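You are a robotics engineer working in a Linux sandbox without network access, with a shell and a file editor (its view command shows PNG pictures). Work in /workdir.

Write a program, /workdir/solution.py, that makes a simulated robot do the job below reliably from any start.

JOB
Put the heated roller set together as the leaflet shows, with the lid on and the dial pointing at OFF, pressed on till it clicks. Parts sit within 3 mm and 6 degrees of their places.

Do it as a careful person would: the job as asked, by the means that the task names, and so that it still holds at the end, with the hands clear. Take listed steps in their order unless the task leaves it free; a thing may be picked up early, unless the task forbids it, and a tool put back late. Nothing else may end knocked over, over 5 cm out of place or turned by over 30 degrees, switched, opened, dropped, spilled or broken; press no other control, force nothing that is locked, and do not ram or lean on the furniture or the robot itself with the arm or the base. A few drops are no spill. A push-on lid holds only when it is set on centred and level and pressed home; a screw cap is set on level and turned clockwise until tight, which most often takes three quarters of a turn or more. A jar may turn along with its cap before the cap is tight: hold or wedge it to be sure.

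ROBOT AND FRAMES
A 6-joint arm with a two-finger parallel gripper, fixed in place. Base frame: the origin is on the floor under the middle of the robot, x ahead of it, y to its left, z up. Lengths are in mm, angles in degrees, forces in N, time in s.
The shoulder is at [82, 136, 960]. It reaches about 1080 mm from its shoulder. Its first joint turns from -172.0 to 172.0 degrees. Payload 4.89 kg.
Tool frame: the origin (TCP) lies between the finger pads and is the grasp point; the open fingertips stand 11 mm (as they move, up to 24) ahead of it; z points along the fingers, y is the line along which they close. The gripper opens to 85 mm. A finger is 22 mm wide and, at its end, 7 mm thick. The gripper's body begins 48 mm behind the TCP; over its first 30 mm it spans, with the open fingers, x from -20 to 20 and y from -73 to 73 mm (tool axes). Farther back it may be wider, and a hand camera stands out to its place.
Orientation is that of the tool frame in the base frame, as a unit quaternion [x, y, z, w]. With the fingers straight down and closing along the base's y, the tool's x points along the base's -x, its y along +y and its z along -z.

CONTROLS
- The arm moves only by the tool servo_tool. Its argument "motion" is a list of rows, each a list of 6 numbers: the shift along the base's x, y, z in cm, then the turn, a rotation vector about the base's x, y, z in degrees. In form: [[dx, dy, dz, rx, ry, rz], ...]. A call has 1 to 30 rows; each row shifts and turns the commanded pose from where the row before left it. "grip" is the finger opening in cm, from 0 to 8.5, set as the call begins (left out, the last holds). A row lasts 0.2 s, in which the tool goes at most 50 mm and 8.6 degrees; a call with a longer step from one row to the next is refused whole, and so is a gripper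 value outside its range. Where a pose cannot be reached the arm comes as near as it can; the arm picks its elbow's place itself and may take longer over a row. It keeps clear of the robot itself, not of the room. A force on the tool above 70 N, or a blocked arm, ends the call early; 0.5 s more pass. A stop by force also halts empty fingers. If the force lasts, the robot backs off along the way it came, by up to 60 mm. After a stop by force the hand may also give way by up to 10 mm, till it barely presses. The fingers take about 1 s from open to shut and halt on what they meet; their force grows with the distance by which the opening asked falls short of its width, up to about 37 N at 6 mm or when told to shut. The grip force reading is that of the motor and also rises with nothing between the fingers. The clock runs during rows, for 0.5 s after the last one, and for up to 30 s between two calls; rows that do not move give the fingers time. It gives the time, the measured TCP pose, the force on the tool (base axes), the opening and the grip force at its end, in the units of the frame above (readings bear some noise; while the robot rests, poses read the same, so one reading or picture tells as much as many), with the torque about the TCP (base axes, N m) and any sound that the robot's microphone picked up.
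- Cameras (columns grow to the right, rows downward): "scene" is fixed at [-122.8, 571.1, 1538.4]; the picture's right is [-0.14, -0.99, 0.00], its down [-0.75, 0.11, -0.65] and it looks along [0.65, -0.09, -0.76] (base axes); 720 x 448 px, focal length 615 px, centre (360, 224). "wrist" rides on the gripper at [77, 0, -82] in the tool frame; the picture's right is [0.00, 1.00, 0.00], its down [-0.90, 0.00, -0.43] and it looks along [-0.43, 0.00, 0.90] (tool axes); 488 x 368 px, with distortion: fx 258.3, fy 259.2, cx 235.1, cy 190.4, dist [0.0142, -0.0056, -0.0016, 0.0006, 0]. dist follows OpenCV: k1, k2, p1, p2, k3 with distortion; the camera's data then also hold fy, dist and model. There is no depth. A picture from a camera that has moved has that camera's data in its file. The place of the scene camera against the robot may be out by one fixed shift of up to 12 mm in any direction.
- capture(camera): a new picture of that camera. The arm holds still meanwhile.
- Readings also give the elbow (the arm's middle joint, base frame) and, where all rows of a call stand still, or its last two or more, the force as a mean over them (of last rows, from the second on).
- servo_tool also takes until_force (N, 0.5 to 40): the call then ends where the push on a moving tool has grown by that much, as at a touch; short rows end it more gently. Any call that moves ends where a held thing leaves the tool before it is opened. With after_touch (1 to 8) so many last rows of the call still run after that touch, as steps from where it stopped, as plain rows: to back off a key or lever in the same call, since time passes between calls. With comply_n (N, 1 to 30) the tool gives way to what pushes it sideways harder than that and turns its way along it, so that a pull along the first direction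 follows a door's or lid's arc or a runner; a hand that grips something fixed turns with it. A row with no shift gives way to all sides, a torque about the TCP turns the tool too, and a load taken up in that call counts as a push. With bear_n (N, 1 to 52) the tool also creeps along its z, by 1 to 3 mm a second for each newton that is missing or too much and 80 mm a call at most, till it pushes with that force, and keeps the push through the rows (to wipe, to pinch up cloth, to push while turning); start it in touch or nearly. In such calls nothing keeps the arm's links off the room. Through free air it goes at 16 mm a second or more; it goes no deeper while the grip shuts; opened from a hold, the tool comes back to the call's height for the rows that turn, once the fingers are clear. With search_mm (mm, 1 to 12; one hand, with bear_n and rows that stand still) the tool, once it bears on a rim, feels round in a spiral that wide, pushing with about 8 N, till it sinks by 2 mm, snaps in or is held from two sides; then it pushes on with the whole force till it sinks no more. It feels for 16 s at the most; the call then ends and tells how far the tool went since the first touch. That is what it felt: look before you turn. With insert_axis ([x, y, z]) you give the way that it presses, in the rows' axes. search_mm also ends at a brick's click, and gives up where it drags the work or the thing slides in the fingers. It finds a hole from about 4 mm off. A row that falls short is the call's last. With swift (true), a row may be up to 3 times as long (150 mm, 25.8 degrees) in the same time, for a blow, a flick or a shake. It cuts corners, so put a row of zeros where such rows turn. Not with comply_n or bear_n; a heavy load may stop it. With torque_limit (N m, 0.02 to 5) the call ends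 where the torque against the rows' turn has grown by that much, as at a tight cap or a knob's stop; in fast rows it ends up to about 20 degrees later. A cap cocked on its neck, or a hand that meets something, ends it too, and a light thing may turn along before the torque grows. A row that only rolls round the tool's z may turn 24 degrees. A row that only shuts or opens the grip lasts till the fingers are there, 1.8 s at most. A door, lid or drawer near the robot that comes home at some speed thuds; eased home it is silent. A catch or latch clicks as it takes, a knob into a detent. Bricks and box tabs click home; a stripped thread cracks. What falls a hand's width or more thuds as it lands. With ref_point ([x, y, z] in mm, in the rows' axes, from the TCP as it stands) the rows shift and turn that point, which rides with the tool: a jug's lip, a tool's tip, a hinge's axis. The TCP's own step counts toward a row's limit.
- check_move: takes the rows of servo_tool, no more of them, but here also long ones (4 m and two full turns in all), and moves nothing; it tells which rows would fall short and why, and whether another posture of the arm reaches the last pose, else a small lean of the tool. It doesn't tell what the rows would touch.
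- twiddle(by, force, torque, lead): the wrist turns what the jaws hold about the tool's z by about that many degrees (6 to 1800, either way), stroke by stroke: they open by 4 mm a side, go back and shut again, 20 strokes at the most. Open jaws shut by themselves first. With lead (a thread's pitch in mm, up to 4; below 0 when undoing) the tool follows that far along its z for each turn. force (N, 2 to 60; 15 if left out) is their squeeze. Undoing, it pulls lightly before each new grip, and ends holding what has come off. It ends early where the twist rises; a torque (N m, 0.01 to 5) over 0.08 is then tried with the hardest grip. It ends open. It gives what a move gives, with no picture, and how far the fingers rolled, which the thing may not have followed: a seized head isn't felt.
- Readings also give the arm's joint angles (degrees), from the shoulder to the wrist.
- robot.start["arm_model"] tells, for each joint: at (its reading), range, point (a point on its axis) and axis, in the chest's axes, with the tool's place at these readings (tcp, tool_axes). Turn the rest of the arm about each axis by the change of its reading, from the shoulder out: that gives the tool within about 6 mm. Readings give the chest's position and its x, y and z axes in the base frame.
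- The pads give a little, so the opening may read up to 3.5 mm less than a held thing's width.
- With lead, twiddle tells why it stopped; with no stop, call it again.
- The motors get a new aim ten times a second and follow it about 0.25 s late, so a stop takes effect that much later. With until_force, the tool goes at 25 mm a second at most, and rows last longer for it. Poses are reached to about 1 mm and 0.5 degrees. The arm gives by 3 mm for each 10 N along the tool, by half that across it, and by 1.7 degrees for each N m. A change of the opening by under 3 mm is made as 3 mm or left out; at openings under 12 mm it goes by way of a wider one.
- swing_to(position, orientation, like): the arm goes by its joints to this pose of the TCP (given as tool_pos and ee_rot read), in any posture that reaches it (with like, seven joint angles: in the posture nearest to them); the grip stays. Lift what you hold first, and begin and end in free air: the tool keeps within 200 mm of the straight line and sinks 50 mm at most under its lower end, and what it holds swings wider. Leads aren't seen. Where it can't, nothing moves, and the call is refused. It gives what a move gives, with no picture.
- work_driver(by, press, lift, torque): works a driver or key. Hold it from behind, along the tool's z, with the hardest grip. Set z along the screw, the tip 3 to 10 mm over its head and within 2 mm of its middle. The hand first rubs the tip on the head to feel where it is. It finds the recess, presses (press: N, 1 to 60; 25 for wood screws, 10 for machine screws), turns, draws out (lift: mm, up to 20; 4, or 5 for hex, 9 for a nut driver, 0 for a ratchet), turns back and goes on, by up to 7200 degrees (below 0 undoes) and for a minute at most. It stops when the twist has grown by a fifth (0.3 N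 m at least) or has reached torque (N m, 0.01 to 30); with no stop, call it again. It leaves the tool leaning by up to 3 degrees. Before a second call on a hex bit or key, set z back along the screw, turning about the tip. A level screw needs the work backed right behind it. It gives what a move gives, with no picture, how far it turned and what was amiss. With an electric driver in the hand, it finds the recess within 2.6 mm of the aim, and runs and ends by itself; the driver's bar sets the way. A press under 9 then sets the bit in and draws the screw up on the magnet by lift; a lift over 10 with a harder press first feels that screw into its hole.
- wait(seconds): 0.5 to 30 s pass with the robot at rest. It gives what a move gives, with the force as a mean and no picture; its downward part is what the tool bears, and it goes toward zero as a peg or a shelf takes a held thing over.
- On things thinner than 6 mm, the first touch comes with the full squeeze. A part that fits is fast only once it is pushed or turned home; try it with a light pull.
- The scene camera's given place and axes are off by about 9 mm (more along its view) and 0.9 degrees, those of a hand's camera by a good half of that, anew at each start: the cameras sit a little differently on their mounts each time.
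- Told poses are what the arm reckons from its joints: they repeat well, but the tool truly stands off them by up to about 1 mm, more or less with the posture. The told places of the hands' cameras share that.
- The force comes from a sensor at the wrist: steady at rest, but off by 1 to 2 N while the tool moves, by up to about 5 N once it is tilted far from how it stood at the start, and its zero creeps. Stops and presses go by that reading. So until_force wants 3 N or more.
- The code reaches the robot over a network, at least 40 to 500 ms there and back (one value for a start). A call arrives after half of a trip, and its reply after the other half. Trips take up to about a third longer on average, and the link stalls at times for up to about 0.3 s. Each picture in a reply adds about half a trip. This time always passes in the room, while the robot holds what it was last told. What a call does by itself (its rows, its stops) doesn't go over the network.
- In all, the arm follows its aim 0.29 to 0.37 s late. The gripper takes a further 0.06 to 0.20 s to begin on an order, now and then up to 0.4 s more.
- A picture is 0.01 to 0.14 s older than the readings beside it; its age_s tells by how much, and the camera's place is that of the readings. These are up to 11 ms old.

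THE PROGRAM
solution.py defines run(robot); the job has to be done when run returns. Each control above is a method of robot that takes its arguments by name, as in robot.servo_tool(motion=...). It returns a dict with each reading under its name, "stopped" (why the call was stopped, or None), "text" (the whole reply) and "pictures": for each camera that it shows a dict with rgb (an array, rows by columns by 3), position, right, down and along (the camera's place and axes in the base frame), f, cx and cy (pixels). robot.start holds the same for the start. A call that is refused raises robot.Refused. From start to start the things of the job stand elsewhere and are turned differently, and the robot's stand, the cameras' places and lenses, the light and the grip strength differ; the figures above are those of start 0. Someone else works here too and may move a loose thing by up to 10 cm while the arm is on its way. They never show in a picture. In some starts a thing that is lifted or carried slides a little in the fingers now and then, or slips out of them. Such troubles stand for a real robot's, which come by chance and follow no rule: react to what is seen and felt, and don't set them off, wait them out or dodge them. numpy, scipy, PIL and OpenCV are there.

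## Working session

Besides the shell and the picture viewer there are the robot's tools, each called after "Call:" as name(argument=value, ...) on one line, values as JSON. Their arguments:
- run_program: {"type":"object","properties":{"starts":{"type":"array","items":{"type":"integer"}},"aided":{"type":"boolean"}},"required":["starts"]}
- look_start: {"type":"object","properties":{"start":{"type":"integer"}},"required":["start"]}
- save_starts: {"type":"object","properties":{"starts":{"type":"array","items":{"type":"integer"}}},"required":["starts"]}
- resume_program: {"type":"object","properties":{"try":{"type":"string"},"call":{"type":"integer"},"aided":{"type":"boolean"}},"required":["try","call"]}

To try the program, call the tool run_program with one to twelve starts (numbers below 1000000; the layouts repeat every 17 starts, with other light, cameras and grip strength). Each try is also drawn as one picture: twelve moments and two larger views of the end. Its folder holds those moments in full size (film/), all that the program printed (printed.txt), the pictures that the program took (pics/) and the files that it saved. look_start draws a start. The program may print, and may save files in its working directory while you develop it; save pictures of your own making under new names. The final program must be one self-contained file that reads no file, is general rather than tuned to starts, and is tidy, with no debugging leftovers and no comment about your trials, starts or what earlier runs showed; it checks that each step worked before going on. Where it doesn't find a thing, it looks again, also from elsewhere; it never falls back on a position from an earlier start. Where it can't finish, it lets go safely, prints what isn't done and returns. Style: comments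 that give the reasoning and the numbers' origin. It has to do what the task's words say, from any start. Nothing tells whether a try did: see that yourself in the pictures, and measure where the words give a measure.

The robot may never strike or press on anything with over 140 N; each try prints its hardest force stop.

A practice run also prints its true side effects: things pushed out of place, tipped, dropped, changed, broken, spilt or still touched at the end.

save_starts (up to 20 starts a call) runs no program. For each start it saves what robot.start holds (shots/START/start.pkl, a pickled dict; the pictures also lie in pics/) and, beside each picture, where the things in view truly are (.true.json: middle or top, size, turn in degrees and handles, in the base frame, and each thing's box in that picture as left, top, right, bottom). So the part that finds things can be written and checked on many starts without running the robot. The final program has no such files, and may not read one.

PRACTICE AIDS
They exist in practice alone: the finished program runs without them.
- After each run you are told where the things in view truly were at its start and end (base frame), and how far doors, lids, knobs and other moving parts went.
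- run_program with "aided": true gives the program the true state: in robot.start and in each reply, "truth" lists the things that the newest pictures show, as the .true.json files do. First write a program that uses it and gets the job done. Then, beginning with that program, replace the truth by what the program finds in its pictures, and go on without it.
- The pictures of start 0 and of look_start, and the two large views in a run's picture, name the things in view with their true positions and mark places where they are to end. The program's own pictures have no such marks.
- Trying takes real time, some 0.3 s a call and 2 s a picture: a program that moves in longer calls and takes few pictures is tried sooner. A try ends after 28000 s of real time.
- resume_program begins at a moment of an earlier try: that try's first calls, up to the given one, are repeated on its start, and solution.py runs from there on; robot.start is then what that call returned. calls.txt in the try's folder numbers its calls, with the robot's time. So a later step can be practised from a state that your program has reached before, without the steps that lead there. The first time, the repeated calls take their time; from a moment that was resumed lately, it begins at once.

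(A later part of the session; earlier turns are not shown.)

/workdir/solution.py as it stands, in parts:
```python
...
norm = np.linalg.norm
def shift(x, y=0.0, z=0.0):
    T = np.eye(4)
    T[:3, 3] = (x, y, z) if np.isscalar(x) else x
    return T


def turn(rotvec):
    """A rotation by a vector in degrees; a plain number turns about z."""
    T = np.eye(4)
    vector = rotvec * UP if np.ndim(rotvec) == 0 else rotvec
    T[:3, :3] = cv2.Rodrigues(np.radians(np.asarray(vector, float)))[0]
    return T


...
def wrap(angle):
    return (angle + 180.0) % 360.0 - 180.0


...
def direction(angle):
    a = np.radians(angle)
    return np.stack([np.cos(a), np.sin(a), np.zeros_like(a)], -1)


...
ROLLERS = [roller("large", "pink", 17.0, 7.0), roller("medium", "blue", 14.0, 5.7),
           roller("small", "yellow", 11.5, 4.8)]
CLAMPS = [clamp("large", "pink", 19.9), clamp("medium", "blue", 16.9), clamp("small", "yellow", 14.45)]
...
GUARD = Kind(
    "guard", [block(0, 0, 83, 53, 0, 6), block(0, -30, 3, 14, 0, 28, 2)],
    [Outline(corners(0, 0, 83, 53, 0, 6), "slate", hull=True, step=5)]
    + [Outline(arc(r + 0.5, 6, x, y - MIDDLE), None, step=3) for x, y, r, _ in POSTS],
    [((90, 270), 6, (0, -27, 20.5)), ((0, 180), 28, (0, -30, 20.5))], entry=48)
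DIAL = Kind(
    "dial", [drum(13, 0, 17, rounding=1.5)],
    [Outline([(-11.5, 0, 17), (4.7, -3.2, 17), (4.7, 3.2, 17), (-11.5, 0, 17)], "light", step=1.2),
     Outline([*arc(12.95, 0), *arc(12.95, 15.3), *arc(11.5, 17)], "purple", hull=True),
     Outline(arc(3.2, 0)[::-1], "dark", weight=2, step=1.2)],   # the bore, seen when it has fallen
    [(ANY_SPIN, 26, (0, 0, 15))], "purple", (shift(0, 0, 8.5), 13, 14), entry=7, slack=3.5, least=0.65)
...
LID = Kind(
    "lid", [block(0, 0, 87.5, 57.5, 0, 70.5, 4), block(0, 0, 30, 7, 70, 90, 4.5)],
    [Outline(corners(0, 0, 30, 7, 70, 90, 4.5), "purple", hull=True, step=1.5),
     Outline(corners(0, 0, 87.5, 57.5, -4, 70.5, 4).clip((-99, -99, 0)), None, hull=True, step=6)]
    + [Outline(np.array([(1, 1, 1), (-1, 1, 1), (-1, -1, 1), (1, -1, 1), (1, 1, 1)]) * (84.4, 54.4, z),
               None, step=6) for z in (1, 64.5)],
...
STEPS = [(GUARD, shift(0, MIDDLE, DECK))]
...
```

Call:
run_program(starts=[8500,8501,8503,8504,8506,8509,8512,8513,8511,8516])

```text
start 8500: the program ran to its end; ended at 707 s after 351 calls; force stops 0; side effects: none; picture: runs/035_start8500/film.png
truly, at the start (base frame, mm): heated roller base middle [547.0, 578.0, 783.0], turned 40.0 degrees; grey heat guard middle [433.0, 765.0, 754.0], turned -43.0 degrees; large heated roller middle [455.0, 409.0, 768.0], turned -180.0 degrees; large roller clamp middle [408.0, 477.0, 758.0], turned -14.0 degrees; medium heated roller middle [289.0, 722.0, 768.0], turned 50.0 degrees; medium roller clamp middle [291.0, 534.0, 758.0], turned -128.0 degrees; large heated roller middle [369.0, 535.0, 768.0], turned -39.0 degrees; large roller clamp middle [406.0, 361.0, 758.0], turned 105.0 degrees; small heated roller middle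 [501.0, 342.0, 768.0], turned -18.0 degrees; small roller clamp middle [408.0, 663.0, 758.0], turned -106.0 degrees; small heated roller middle [261.0, 646.0, 768.0], turned -78.0 degrees; small roller clamp middle [282.0, 471.0, 758.0], turned 36.0 degrees; clear roller lid middle [712.0, 455.0, 785.0], turned 126.0 degrees; purple heat dial middle [634.0, 285.0, 748.0], turned -99.0 degrees
truly, at the end (base frame, mm): heated roller base middle [547.0, 578.0, 783.0], turned 40.0 degrees; grey heat guard middle [535.0, 593.0, 792.0], turned 39.0 degrees; large heated roller middle [560.0, 647.0, 812.0], turned -175.0 degrees; large roller clamp middle [474.0, 580.0, 806.0], turned 39.0 degrees; medium heated roller middle [518.0, 613.0, 812.0], turned 23.0 degrees; medium roller clamp middle [516.0, 615.0, 806.0], turned 39.0 degrees; large heated roller middle [476.0, 578.0, 812.0], turned -52.0 degrees; large roller clamp middle [558.0, 649.0, 806.0], turned 39.0 degrees; small heated roller middle [518.0, 544.0, 812.0], turned -6.0 degrees; small roller clamp middle [517.0, 546.0, 806.0], turned 39.0 degrees; small heated roller middle [585.0, 600.0, 812.0], turned -100.0 degrees; small roller clamp middle [585.0, 602.0, 806.0], turned 39.0 degrees; clear roller lid middle [535.0, 593.0, 823.0], turned -140.0 degrees; purple heat dial middle [602.0, 544.0, 787.0], turned 40.0 degrees; leaflet middle [663.0, 814.0, 873.0], turned -51.0 degrees
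The roller set is put together.

start 8501: the program ran to its end; ended at 719 s after 356 calls; force stops 0; side effects: none; picture: runs/035_start8501/film.png
truly, at the start (base frame, mm): heated roller base middle [597.0, 639.0, 783.0], turned -49.0 degrees; grey heat guard middle [567.0, 891.0, 754.0], turned 26.0 degrees; large heated roller middle [549.0, 443.0, 768.0], turned 39.0 degrees; large roller clamp middle [374.0, 766.0, 758.0], turned -66.0 degrees; medium heated roller middle [448.0, 723.0, 768.0], turned -4.0 degrees; medium roller clamp middle [757.0, 669.0, 758.0], turned 42.0 degrees; large heated roller middle [487.0, 530.0, 768.0], turned -154.0 degrees; large roller clamp middle [736.0, 256.0, 758.0], turned -111.0 degrees; small heated roller middle [745.0, 366.0, 768.0], turned -45.0 degrees; small roller clamp middle [390.0, 585.0, 758.0], turned 56.0 degrees; small heated roller middle [296.0, 678.0, 768.0], turned -73.0 degrees; small roller clamp middle [602.0, 391.0, 758.0], turned -130.0 degrees; clear roller lid middle [777.0, 496.0, 785.0], turned -37.0 degrees; purple heat dial middle [641.0, 331.0, 748.0], turned 166.0 degrees
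truly, at the end (base frame, mm): heated roller base middle [597.0, 639.0, 783.0], turned -49.0 degrees; grey heat guard middle [612.0, 651.0, 792.0], turned -49.0 degrees; large heated roller middle [667.0, 629.0, 812.0], turned 20.0 degrees; large roller clamp middle [599.0, 711.0, 806.0], turned -48.0 degrees; medium heated roller middle [632.0, 669.0, 812.0], turned -13.0 degrees; medium roller clamp middle [634.0, 671.0, 806.0], turned -47.0 degrees; large heated roller middle [596.0, 709.0, 812.0], turned -120.0 degrees; large roller clamp middle [668.0, 630.0, 806.0], turned -49.0 degrees; small heated roller middle [621.0, 601.0, 812.0], turned -25.0 degrees; small roller clamp middle [565.0, 668.0, 806.0], turned -49.0 degrees; small heated roller middle [563.0, 667.0, 812.0], turned -90.0 degrees; small roller clamp middle [623.0, 603.0, 806.0], turned -50.0 degrees; clear roller lid middle [612.0, 652.0, 823.0], turned -49.0 degrees; purple heat dial middle [565.0, 583.0, 787.0], turned -47.0 degrees; leaflet middle [916.0, 736.0, 873.0], turned -39.0 degrees
The roller set is put together.

start 8503: the program ran to its end; ended at 841 s after 352 calls; force stops 0; side effects: none; picture: runs/035_start8503/film.png
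truly, at the start (base frame, mm): heated roller base middle [334.0, -631.0, 783.0], turned -129.0 degrees; grey heat guard middle [582.0, -531.0, 754.0], turned -131.0 degrees; large heated roller middle [126.0, -620.0, 768.0], turned 174.0 degrees; large roller clamp middle [382.0, -439.0, 758.0], turned 152.0 degrees; medium heated roller middle [287.0, -431.0, 768.0], turned 179.0 degrees; medium roller clamp middle [198.0, -731.0, 758.0], turned -50.0 degrees; large heated roller middle [249.0, -505.0, 768.0], turned -22.0 degrees; large roller clamp middle [196.0, -575.0, 758.0], turned 85.0 degrees; small heated roller middle [91.0, -725.0, 768.0], turned 22.0 degrees; small roller clamp middle [474.0, -473.0, 758.0], turned -104.0 degrees; small heated roller middle [397.0, -360.0, 768.0], turned -112.0 degrees; small roller clamp middle [413.0, -745.0, 758.0], turned 126.0 degrees; clear roller lid middle [245.0, -860.0, 785.0], turned -143.0 degrees; purple heat dial middle [63.0, -661.0, 748.0], turned -178.0 degrees
truly, at the end (base frame, mm): heated roller base middle [334.0, -631.0, 783.0], turned -129.0 degrees; grey heat guard middle [350.0, -644.0, 792.0], turned -129.0 degrees; large heated roller middle [335.0, -702.0, 812.0], turned -175.0 degrees; large roller clamp middle [406.0, -621.0, 806.0], turned -130.0 degrees; medium heated roller middle [370.0, -661.0, 812.0], turned 175.0 degrees; medium roller clamp middle [372.0, -662.0, 806.0], turned -129.0 degrees; large heated roller middle [404.0, -619.0, 812.0], turned -16.0 degrees; large roller clamp middle [336.0, -704.0, 806.0], turned -129.0 degrees; small heated roller middle [301.0, -661.0, 812.0], turned 45.0 degrees; small roller clamp middle [303.0, -662.0, 806.0], turned -129.0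 degrees; small heated roller middle [356.0, -593.0, 812.0], turned -130.0 degrees; small roller clamp middle [358.0, -594.0, 806.0], turned -129.0 degrees; clear roller lid middle [351.0, -644.0, 823.0], turned -129.0 degrees; purple heat dial middle [274.0, -609.0, 787.0], turned -130.0 degrees; leaflet middle [567.0, -835.0, 873.0], turned -131.0 degrees
The roller set is put together.

start 8504: the program ran to its end; ended at 778 s after 373 calls; force stops 0; side effects: none; picture: runs/035_start8504/film.png
truly, at the start (base frame, mm): heated roller base middle [510.0, 655.0, 783.0], turned 28.0 degrees; grey heat guard middle [429.0, 886.0, 754.0], turned -49.0 degrees; large heated roller middle [452.0, 472.0, 768.0], turned -161.0 degrees; large roller clamp middle [338.0, 750.0, 758.0], turned 21.0 degrees; medium heated roller middle [312.0, 686.0, 768.0], turned -175.0 degrees; medium roller clamp middle [341.0, 503.0, 758.0], turned -66.0 degrees; large heated roller middle [228.0, 636.0, 768.0], turned -145.0 degrees; large roller clamp middle [301.0, 566.0, 758.0], turned -70.0 degrees; small heated roller middle [526.0, 404.0, 768.0], turned 142.0 degrees; small roller clamp middle [384.0, 542.0, 758.0], turned -138.0 degrees; small heated roller middle [182.0, 722.0, 768.0], turned 129.0 degrees; small roller clamp middle [588.0, 389.0, 758.0], turned 125.0 degrees; clear roller lid middle [684.0, 507.0, 785.0], turned -34.0 degrees; purple heat dial middle [604.0, 312.0, 748.0], turned -7.0 degrees; folded pink t-shirt middle [785.0, 283.0, 770.0], turned -44.0 degrees; folded teal t-shirt middle [776.0, 280.0, 750.0], turned -46.0 degrees
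truly, at the end (base frame, mm): heated roller base middle [510.0, 656.0, 783.0], turned 28.0 degrees; grey heat guard middle [501.0, 673.0, 792.0], turned 28.0 degrees; large heated roller middle [441.0, 672.0, 812.0], turned -151.0 degrees; large roller clamp middle [439.0, 675.0, 806.0], turned 28.0 degrees; medium heated roller middle [488.0, 696.0, 812.0], turned 174.0 degrees; medium roller clamp middle [487.0, 699.0, 806.0], turned 28.0 degrees; large heated roller middle [536.0, 722.0, 812.0], turned -160.0 degrees; large roller clamp middle [535.0, 724.0, 806.0], turned 27.0 degrees; small heated roller middle [475.0, 629.0, 812.0], turned 161.0 degrees; small roller clamp middle [473.0, 632.0, 806.0], turned 29.0 degrees; small heated roller middle [552.0, 670.0, 812.0], turned 111.0 degrees; small roller clamp middle [551.0, 671.0, 806.0], turned 27.0 degrees; clear roller lid middle [501.0, 673.0, 823.0], turned 28.0 degrees; purple heat dial middle [557.0, 611.0, 787.0], turned 27.0 degrees; leaflet middle [779.0, 766.0, 873.0], turned -42.0 degrees
The roller set is put together.

start 8506: the program ran to its end; ended at 854 s after 380 calls; force stops 0; side effects: none; picture: runs/035_start8506/film.png
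truly, at the start (base frame, mm): heated roller base middle [511.0, 681.0, 783.0], turned 147.0 degrees; grey heat guard middle [396.0, 878.0, 754.0], turned 122.0 degrees; large heated roller middle [442.0, 437.0, 768.0], turned 177.0 degrees; large roller clamp middle [216.0, 787.0, 758.0], turned 46.0 degrees; medium heated roller middle [329.0, 728.0, 768.0], turned -102.0 degrees; medium roller clamp middle [533.0, 421.0, 758.0], turned 164.0 degrees; large heated roller middle [326.0, 600.0, 768.0], turned 66.0 degrees; large roller clamp middle [517.0, 355.0, 758.0], turned -43.0 degrees; small heated roller middle [598.0, 446.0, 768.0], turned 99.0 degrees; small roller clamp middle [282.0, 665.0, 758.0], turned 147.0 degrees; small heated roller middle [259.0, 755.0, 768.0], turned -33.0 degrees; small roller clamp middle [408.0, 541.0, 758.0], turned 104.0 degrees; clear roller lid middle [699.0, 519.0, 785.0], turned -35.0 degrees; purple heat dial middle [615.0, 220.0, 748.0], turned -76.0 degrees
truly, at the end (base frame, mm): heated roller base middle [511.0, 681.0, 783.0], turned 147.0 degrees; grey heat guard middle [501.0, 664.0, 792.0], turned 147.0 degrees; large heated roller middle [532.0, 613.0, 812.0], turned 173.0 degrees; large roller clamp middle [440.0, 669.0, 806.0], turned 148.0 degrees; medium heated roller middle [486.0, 642.0, 812.0], turned -117.0 degrees; medium roller clamp middle [485.0, 640.0, 806.0], turned 149.0 degrees; large heated roller middle [441.0, 671.0, 812.0], turned 36.0 degrees; large roller clamp middle [531.0, 612.0, 806.0], turned 148.0 degrees; small heated roller middle [552.0, 663.0, 812.0], turned 119.0 degrees; small roller clamp middle [477.0, 708.0, 806.0], turned 147.0 degrees; small heated roller middle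 [478.0, 711.0, 812.0], turned -47.0 degrees; small roller clamp middle [551.0, 660.0, 806.0], turned 148.0 degrees; clear roller lid middle [500.0, 664.0, 823.0], turned -33.0 degrees; purple heat dial middle [527.0, 743.0, 787.0], turned 147.0 degrees; leaflet middle [763.0, 794.0, 873.0], turned -46.0 degrees
The roller set is put together.

start 8509: the program ran to its end; ended at 769 s after 370 calls; force stops 0; side effects: none; picture: runs/035_start8509/film.png
truly, at the start (base frame, mm): heated roller base middle [561.0, 669.0, 783.0], turned -138.0 degrees; grey heat guard middle [486.0, 879.0, 754.0], turned -44.0 degrees; large heated roller middle [618.0, 490.0, 768.0], turned 40.0 degrees; large roller clamp middle [451.0, 546.0, 758.0], turned 59.0 degrees; medium heated roller middle [346.0, 772.0, 768.0], turned -34.0 degrees; medium roller clamp middle [653.0, 541.0, 758.0], turned -95.0 degrees; large heated roller middle [347.0, 652.0, 768.0], turned -51.0 degrees; large roller clamp middle [652.0, 378.0, 758.0], turned -44.0 degrees; small heated roller middle [755.0, 446.0, 768.0], turned -48.0 degrees; small roller clamp middle [455.0, 767.0, 758.0], turned 117.0 degrees; small heated roller middle [248.0, 766.0, 768.0], turned -159.0 degrees; small roller clamp middle [394.0, 614.0, 758.0], turned -70.0 degrees; clear roller lid middle [791.0, 569.0, 785.0], turned -42.0 degrees; purple heat dial middle [711.0, 471.0, 748.0], turned -34.0 degrees
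truly, at the end (base frame, mm): heated roller base middle [561.0, 670.0, 783.0], turned -138.0 degrees; grey heat guard middle [574.0, 656.0, 792.0], turned -138.0 degrees; large heated roller middle [631.0, 672.0, 812.0], turned 51.0 degrees; large roller clamp middle [634.0, 670.0, 806.0], turned -139.0 degrees; medium heated roller middle [592.0, 636.0, 812.0], turned -57.0 degrees; medium roller clamp middle [593.0, 634.0, 806.0], turned -138.0 degrees; large heated roller middle [551.0, 600.0, 812.0], turned -64.0 degrees; large roller clamp middle [553.0, 599.0, 806.0], turned -139.0 degrees; small heated roller middle [589.0, 704.0, 812.0], turned -27.0 degrees; small roller clamp middle [591.0, 703.0, 806.0], turned -138.0 degrees; small heated roller middle [523.0, 646.0, 812.0], turned -178.0 degrees; small roller clamp middle [525.0, 645.0, 806.0], turned -138.0 degrees; clear roller lid middle [575.0, 656.0, 823.0], turned 42.0 degrees; purple heat dial middle [504.0, 701.0, 787.0], turned -138.0 degrees; leaflet middle [845.0, 817.0, 873.0], turned -36.0 degrees
The roller set is put together.

start 8512: the program ran to its end; ended at 726 s after 375 calls; force stops 0; side effects: none; picture: runs/035_start8512/film.png
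truly, at the start (base frame, mm): heated roller base middle [536.0, 587.0, 783.0], turned -45.0 degrees; grey heat guard middle [440.0, 798.0, 754.0], turned -48.0 degrees; large heated roller middle [559.0, 374.0, 768.0], turned 6.0 degrees; large roller clamp middle [400.0, 698.0, 758.0], turned -121.0 degrees; medium heated roller middle [327.0, 679.0, 768.0], turned -88.0 degrees; medium roller clamp middle [636.0, 665.0, 758.0], turned -97.0 degrees; large heated roller middle [350.0, 560.0, 768.0], turned 106.0 degrees; large roller clamp middle [452.0, 410.0, 758.0], turned 168.0 degrees; small heated roller middle [658.0, 430.0, 768.0], turned 49.0 degrees; small roller clamp middle [259.0, 573.0, 758.0], turned -47.0 degrees; small heated roller middle [249.0, 743.0, 768.0], turned -65.0 degrees; small roller clamp middle [280.0, 644.0, 758.0], turned 168.0 degrees; clear roller lid middle [762.0, 494.0, 785.0], turned -45.0 degrees; purple heat dial middle [616.0, 311.0, 748.0], turned -116.0 degrees
truly, at the end (base frame, mm): heated roller base middle [536.0, 587.0, 783.0], turned -45.0 degrees; grey heat guard middle [550.0, 601.0, 792.0], turned -45.0 degrees; large heated roller middle [607.0, 581.0, 812.0], turned -4.0 degrees; large roller clamp middle [532.0, 659.0, 806.0], turned -45.0 degrees; medium heated roller middle [569.0, 620.0, 812.0], turned -96.0 degrees; medium roller clamp middle [570.0, 621.0, 806.0], turned -44.0 degrees; large heated roller middle [530.0, 658.0, 812.0], turned 66.0 degrees; large roller clamp middle [610.0, 584.0, 806.0], turned -45.0 degrees; small heated roller middle [500.0, 613.0, 812.0], turned 68.0 degrees; small roller clamp middle [564.0, 552.0, 806.0], turned -47.0 degrees; small heated roller middle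 [562.0, 551.0, 812.0], turned -97.0 degrees; small roller clamp middle [501.0, 614.0, 806.0], turned -46.0 degrees; clear roller lid middle [550.0, 602.0, 823.0], turned -45.0 degrees; purple heat dial middle [507.0, 529.0, 787.0], turned -44.0 degrees; leaflet middle [734.0, 811.0, 873.0], turned -38.0 degrees
The roller set is put together.

start 8513: the program ran to its end; ended at 847 s after 432 calls; force stops 0; side effects: none; picture: runs/035_start8513/film.png
truly, at the start (base frame, mm): heated roller base middle [604.0, 576.0, 783.0], turned -139.0 degrees; grey heat guard middle [509.0, 784.0, 754.0], turned 33.0 degrees; large heated roller middle [557.0, 351.0, 768.0], turned -131.0 degrees; large roller clamp middle [457.0, 891.0, 758.0], turned -95.0 degrees; medium heated roller middle [446.0, 609.0, 768.0], turned -35.0 degrees; medium roller clamp middle [466.0, 494.0, 758.0], turned 165.0 degrees; large heated roller middle [408.0, 552.0, 768.0], turned -38.0 degrees; large roller clamp middle [645.0, 395.0, 758.0], turned -179.0 degrees; small heated roller middle [756.0, 350.0, 768.0], turned -40.0 degrees; small roller clamp middle [393.0, 696.0, 758.0], turned 166.0 degrees; small heated roller middle [244.0, 679.0, 768.0], turned 99.0 degrees; small roller clamp middle [533.0, 416.0, 758.0], turned -177.0 degrees; clear roller lid middle [781.0, 460.0, 785.0], turned -46.0 degrees; purple heat dial middle [726.0, 275.0, 748.0], turned 17.0 degrees
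truly, at the end (base frame, mm): heated roller base middle [604.0, 576.0, 783.0], turned -139.0 degrees; grey heat guard middle [616.0, 561.0, 792.0], turned -139.0 degrees; large heated roller middle [675.0, 577.0, 812.0], turned -121.0 degrees; large roller clamp middle [595.0, 504.0, 806.0], turned -140.0 degrees; medium heated roller middle [634.0, 542.0, 812.0], turned -47.0 degrees; medium roller clamp middle [635.0, 540.0, 806.0], turned -140.0 degrees; large heated roller middle [594.0, 506.0, 812.0], turned -57.0 degrees; large roller clamp middle [676.0, 576.0, 806.0], turned -138.0 degrees; small heated roller middle [632.0, 610.0, 812.0], turned -37.0 degrees; small roller clamp middle [568.0, 551.0, 806.0], turned -139.0 degrees; small heated roller middle [567.0, 553.0, 812.0], turned 77.0 degrees; small roller clamp middle [634.0, 608.0, 806.0], turned -140.0 degrees; clear roller lid middle [617.0, 561.0, 823.0], turned 41.0 degrees; purple heat dial middle [548.0, 609.0, 787.0], turned -140.0 degrees; leaflet middle [855.0, 760.0, 873.0], turned -40.0 degrees
The roller set is put together.

start 8511: the program ran to its end; ended at 726 s after 359 calls; force stops 0; side effects: none; picture: runs/035_start8511/film.png
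truly, at the start (base frame, mm): heated roller base middle [562.0, 649.0, 783.0], turned -44.0 degrees; grey heat guard middle [460.0, 846.0, 754.0], turned -45.0 degrees; large heated roller middle [564.0, 434.0, 768.0], turned -151.0 degrees; large roller clamp middle [597.0, 871.0, 758.0], turned 54.0 degrees; medium heated roller middle [358.0, 771.0, 768.0], turned -34.0 degrees; medium roller clamp middle [698.0, 448.0, 758.0], turned 147.0 degrees; large heated roller middle [441.0, 573.0, 768.0], turned 167.0 degrees; large roller clamp middle [498.0, 476.0, 758.0], turned 37.0 degrees; small heated roller middle [740.0, 400.0, 768.0], turned -177.0 degrees; small roller clamp middle [377.0, 617.0, 758.0], turned 64.0 degrees; small heated roller middle [305.0, 697.0, 768.0], turned 126.0 degrees; small roller clamp middle [632.0, 794.0, 758.0], turned -33.0 degrees; clear roller lid middle [779.0, 553.0, 785.0], turned -25.0 degrees; purple heat dial middle [654.0, 297.0, 748.0], turned 114.0 degrees
truly, at the end (base frame, mm): heated roller base middle [563.0, 649.0, 783.0], turned -44.0 degrees; grey heat guard middle [576.0, 663.0, 792.0], turned -44.0 degrees; large heated roller middle [634.0, 645.0, 812.0], turned -165.0 degrees; large roller clamp middle [558.0, 722.0, 806.0], turned -44.0 degrees; medium heated roller middle [594.0, 683.0, 812.0], turned -44.0 degrees; medium roller clamp middle [596.0, 685.0, 806.0], turned -44.0 degrees; large heated roller middle [556.0, 720.0, 812.0], turned -170.0 degrees; large roller clamp middle [636.0, 647.0, 806.0], turned -45.0 degrees; small heated roller middle [589.0, 614.0, 812.0], turned -159.0 degrees; small roller clamp middle [591.0, 616.0, 806.0], turned -45.0 degrees; small heated roller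 middle [526.0, 675.0, 812.0], turned 109.0 degrees; small roller clamp middle [527.0, 677.0, 806.0], turned -46.0 degrees; clear roller lid middle [576.0, 665.0, 823.0], turned -45.0 degrees; purple heat dial middle [535.0, 591.0, 787.0], turned -45.0 degrees; leaflet middle [890.0, 786.0, 873.0], turned -34.0 degrees
The roller set is put together.

start 8516: the program ran to its end; ended at 811 s after 386 calls; force stops 0; side effects: none; picture: runs/035_start8516/film.png
truly, at the start (base frame, mm): heated roller base middle [597.0, 718.0, 783.0], turned -141.0 degrees; grey heat guard middle [474.0, 882.0, 754.0], turned -107.0 degrees; large heated roller middle [592.0, 415.0, 768.0], turned 168.0 degrees; large roller clamp middle [526.0, 534.0, 758.0], turned -107.0 degrees; medium heated roller middle [340.0, 807.0, 768.0], turned -53.0 degrees; medium roller clamp middle [389.0, 731.0, 758.0], turned -59.0 degrees; large heated roller middle [298.0, 735.0, 768.0], turned 141.0 degrees; large roller clamp middle [435.0, 583.0, 758.0], turned 66.0 degrees; small heated roller middle [668.0, 444.0, 768.0], turned 148.0 degrees; small roller clamp middle [474.0, 645.0, 758.0], turned 64.0 degrees; small heated roller middle [251.0, 797.0, 768.0], turned -69.0 degrees; small roller clamp middle [610.0, 545.0, 758.0], turned -52.0 degrees; clear roller lid middle [761.0, 557.0, 785.0], turned -41.0 degrees; purple heat dial middle [669.0, 358.0, 748.0], turned 26.0 degrees
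truly, at the end (base frame, mm): heated roller base middle [597.0, 718.0, 783.0], turned -141.0 degrees; grey heat guard middle [610.0, 703.0, 792.0], turned -141.0 degrees; large heated roller middle [669.0, 716.0, 812.0], turned -170.0 degrees; large roller clamp middle [670.0, 715.0, 806.0], turned -139.0 degrees; medium heated roller middle [627.0, 683.0, 812.0], turned -75.0 degrees; medium roller clamp middle [628.0, 681.0, 806.0], turned -139.0 degrees; large heated roller middle [585.0, 649.0, 812.0], turned 116.0 degrees; large roller clamp middle [587.0, 647.0, 806.0], turned -141.0 degrees; small heated roller middle [627.0, 751.0, 812.0], turned 173.0 degrees; small roller clamp middle [629.0, 750.0, 806.0], turned -141.0 degrees; small heated roller middle [559.0, 696.0, 812.0], turned -86.0 degrees; small roller clamp middle [560.0, 695.0, 806.0], turned -142.0 degrees; clear roller lid middle [610.0, 703.0, 823.0], turned 39.0 degrees; purple heat dial middle [542.0, 752.0, 787.0], turned -141.0 degrees; leaflet middle [708.0, 954.0, 873.0], turned -43.0 degrees
The roller set is put together.
```

```bash
cd /workdir && cat > /tmp/ev.py <<'E'
exec(open('/workdir/dev/d0.py').read())
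# base, guard, Lr, Lc, Mr, Mc, Lr, Lc, Sr, Sc, Sr, Sc, lid, dial  (x y yaw)
D={8500:"547 578 40 535 593 39 560 647 0 474 580 39 518 613 0 516 615 39 476 578 0 558 649 39 518 544 0 517 546 39 585 600 0 585 602 39 535 593 -140 602 544 40",
8501:"597 639 -49 612 651 -49 667 629 0 599 711 -48 632 669 0 634 671 -47 596 709 0 668 630 -49 621 601 0 565 668 -49 563 667 0 623 603 -50 612 652 -49 565 583 -47",
8503:"334 -631 -129 350 -644 -129 335 -702 0 406 -621 -130 370 -661 0 372 -662 -129 404 -619 0 336 -704 -129 301 -661 0 303 -662 -129 356 -593 0 358 -594 -129 351 -644 -129 274 -609 -130",
8504:"510 656 28 501 673 28 441 672 0 439 675 28 488 696 0 487 699 28 536 722 0 535 724 27 475 629 0 473 632 29 552 670 0 551 671 27 501 673 28 557 611 27",
8506:"511 681 147 501 664 147 532 613 0 440 669 148 486 642 0 485 640 149 441 671 0 531 612 148 552 663 0 477 708 147 478 711 0 551 660 148 500 664 -33 527 743 147",
8509:"561 670 -138 574 656 -138 631 672 0 634 670 -139 592 636 0 593 634 -138 551 600 0 553 599 -139 589 704 0 591 703 -138 523 646 0 525 645 -138 575 656 42 504 701 -138",
8512:"536 587 -45 550 601 -45 607 581 0 532 659 -45 569 620 0 570 621 -44 530 658 0 610 584 -45 500 613 0 564 552 -47 562 551 0 501 614 -46 550 602 -45 507 529 -44",
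8513:"604 576 -139 616 561 -139 675 577 0 595 504 -140 634 542 0 635 540 -140 594 506 0 676 576 -138 632 610 0 568 551 -139 567 553 0 634 608 -140 617 561 41 548 609 -140",
8511:"563 649 -44 576 663 -44 634 645 0 558 722 -44 594 683 0 596 685 -44 556 720 0 636 647 -45 589 614 0 591 616 -45 526 675 0 527 677 -46 576 665 -45 535 591 -45",
8516:"597 718 -141 610 703 -141 669 716 0 670 715 -139 627 683 0 628 681 -139 585 649 0 587 647 -141 627 751 0 629 750 -141 559 696 0 560 695 -142 610 703 39 542 752 -141"}
K=[GUARD,ROLLERS[0],CLAMPS[0],ROLLERS[1],CLAMPS[1],ROLLERS[0],CLAMPS[0],ROLLERS[2],CLAMPS[2],ROLLERS[2],CLAMPS[2],LID,DIAL]
for n,s in D.items():
    a=np.array(s.split(),float).reshape(-1,3); B=shift(a[0,0],a[0,1],740)@turn(a[0,2]); ds=[];ys=[]
    for k,(x,y,w) in zip(K,a[1:]):
        p=np.array([x,y,0])-(0.14*k.radius*direction(w+90) if k.bore else 0)
        ds.append(min(norm(((B@seat)[:3,3]-p)[:2]) for kk,seat in STEPS if kk is k))
        if k not in ROLLERS: ys.append(abs(wrap((w-a[0,2])*360/k.period)*k.period/360))
    print(n,'worst %.1f mm, %.0f deg'%(max(ds),max(ys)),'pics',len(glob.glob(f'runs/035_start{n}/pics/*wrist.png')))
E
python /tmp/ev.py; md5sum solution.py runs/035_start8513/solution.py; python - <<'E'
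import cv2,glob,numpy as np
fs=sorted(glob.glob('/workdir/runs/035_start8513/pics/*wrist.png'))[8:]
ims=[cv2.putText(cv2.resize(cv2.imread(f),None,fx=.3,fy=.3,interpolation=cv2.INTER_AREA),str(i),(2,11),0,.4,(0,0,255)) for i,f in enumerate(fs)]
while len(ims)%11: ims.append(ims[0]*0)
cv2.imwrite('/tmp/m.png',np.vstack([np.hstack(ims[i:i+11]) for i in range(0,len(ims),11)]))
E
```

```text
8500 worst 1.8 mm, 1 deg pics 70
8501 worst 1.5 mm, 2 deg pics 72
8503 worst 2.2 mm, 1 deg pics 70
8504 worst 1.7 mm, 1 deg pics 78
8506 worst 2.1 mm, 2 deg pics 78
8509 worst 1.8 mm, 1 deg pics 71
8512 worst 1.4 mm, 2 deg pics 78
8513 worst 1.9 mm, 1 deg pics 90
8511 worst 1.9 mm, 2 deg pics 73
8516 worst 1.6 mm, 2 deg pics 77
23809d46380b5718cbba4a17274b27cd  solution.py
23809d46380b5718cbba4a17274b27cd  runs/035_start8513/solution.py
```

View /tmp/m.png

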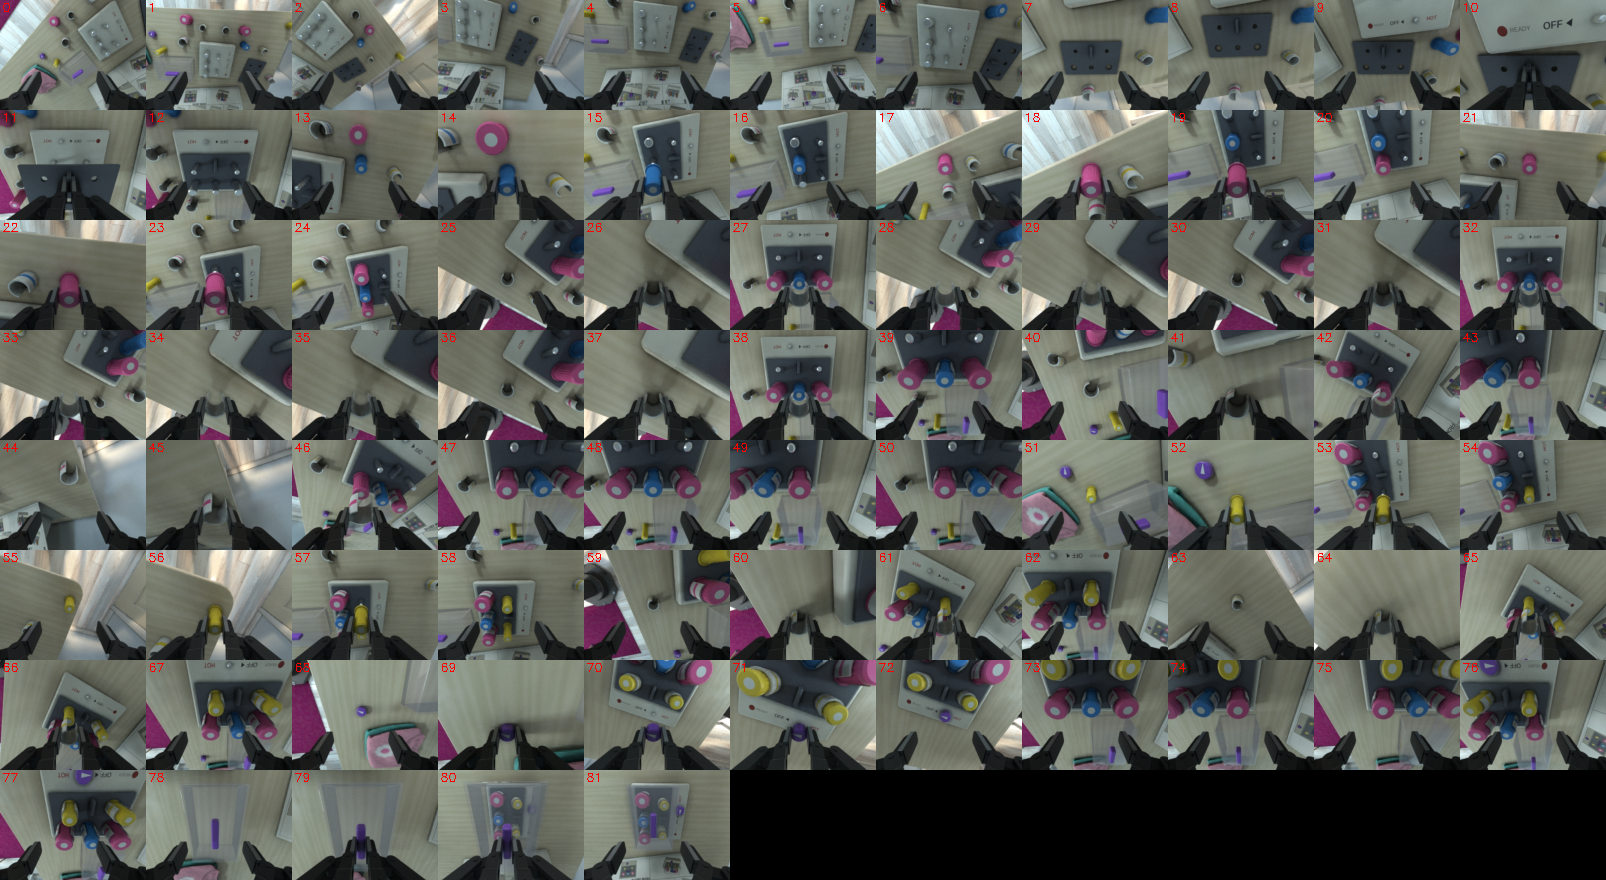

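```bash
cd /workdir && python - <<'E'
import cv2,glob,numpy as np
def mont(ns,out):
    rows=[]
    for n in ns:
        fs=sorted(glob.glob(f'/workdir/runs/035_start{n}/pics/*wrist.png'))[9:]
        ims=[cv2.putText(cv2.resize(cv2.imread(f),None,fx=.24,fy=.24,interpolation=cv2.INTER_AREA),str(i) if i else str(n),(2,11),0,.4,(0,0,255)) for i,f in enumerate(fs)]
        while len(ims)%14: ims.append(ims[0]*0)
        rows+=[np.hstack(ims[i:i+14]) for i in range(0,len(ims),14)]
    cv2.imwrite(out,np.vstack(rows))
mont([8504,8506],'/tmp/m1.png'); mont([8512,8516],'/tmp/m2.png')
im=cv2.imread('runs/035_start8506/film.png'); cv2.imwrite('/tmp/m3.png',im[600:])
E
```

```text
(no output)
```

View /tmp/m1.png

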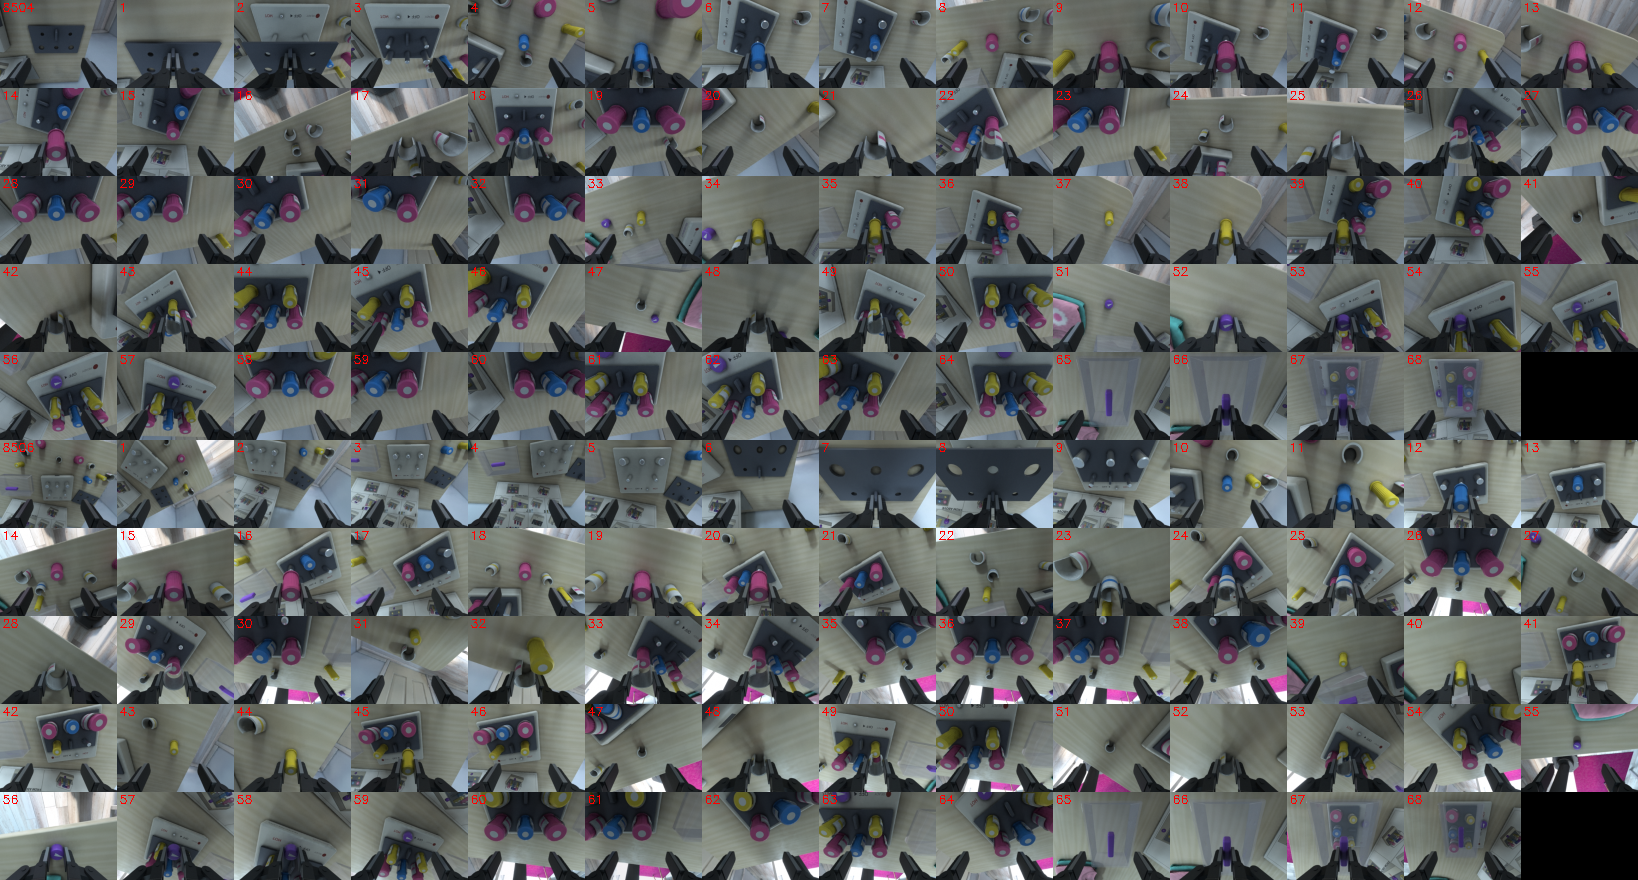

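View /tmp/m2.png

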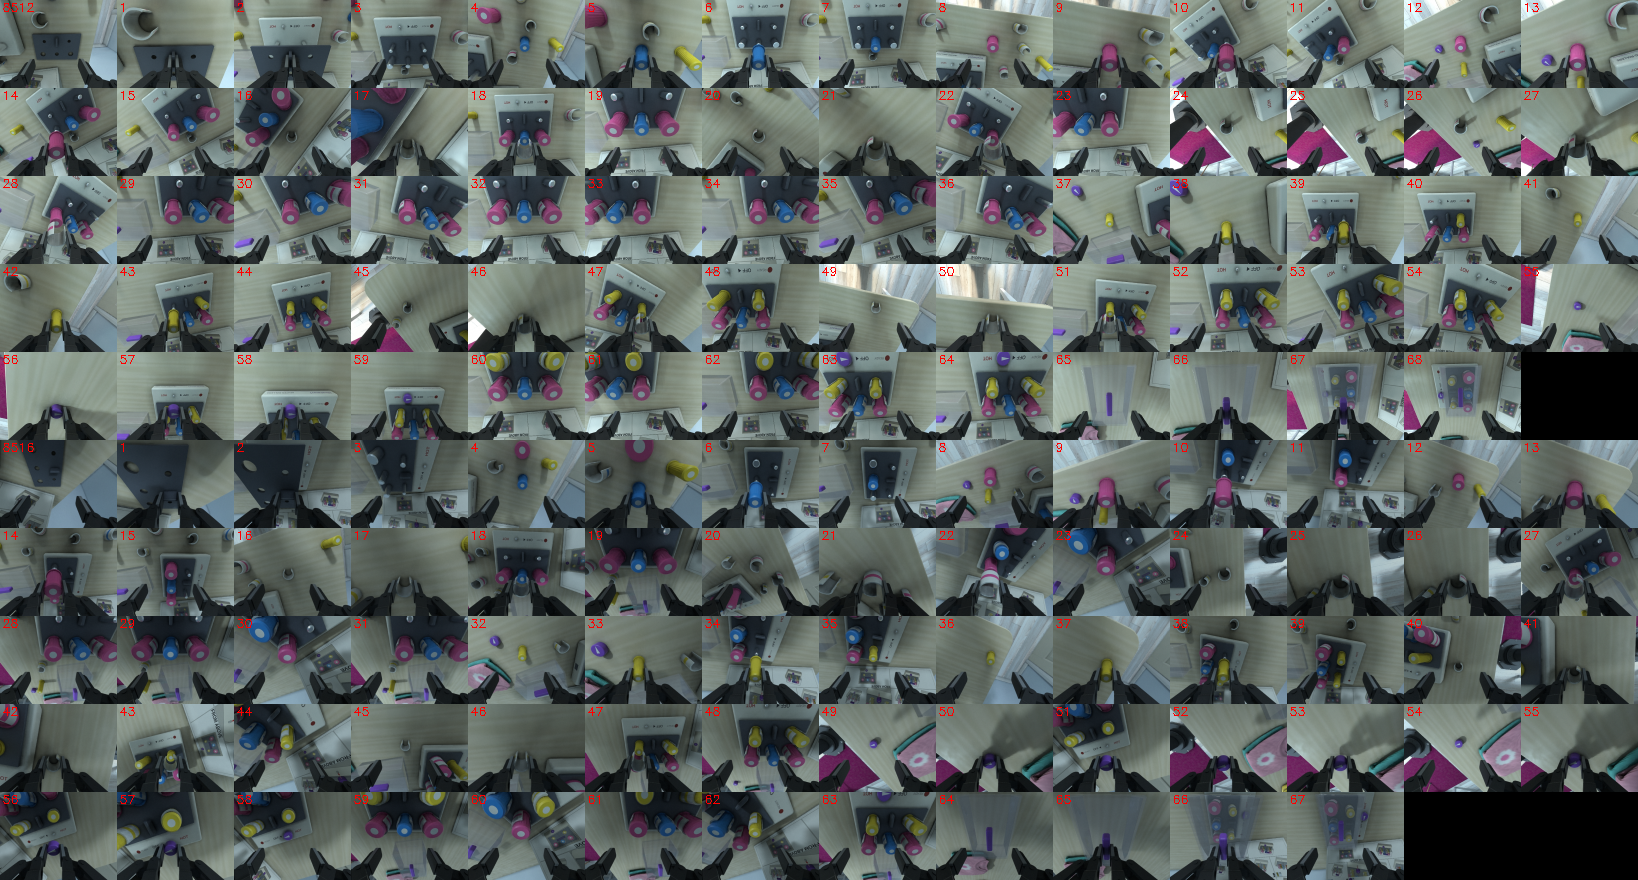

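View /tmp/m3.png

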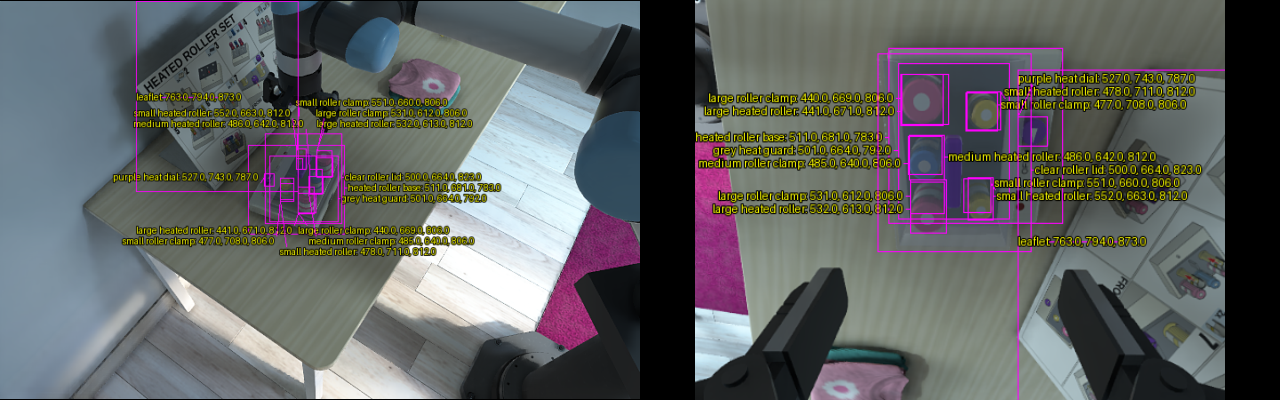

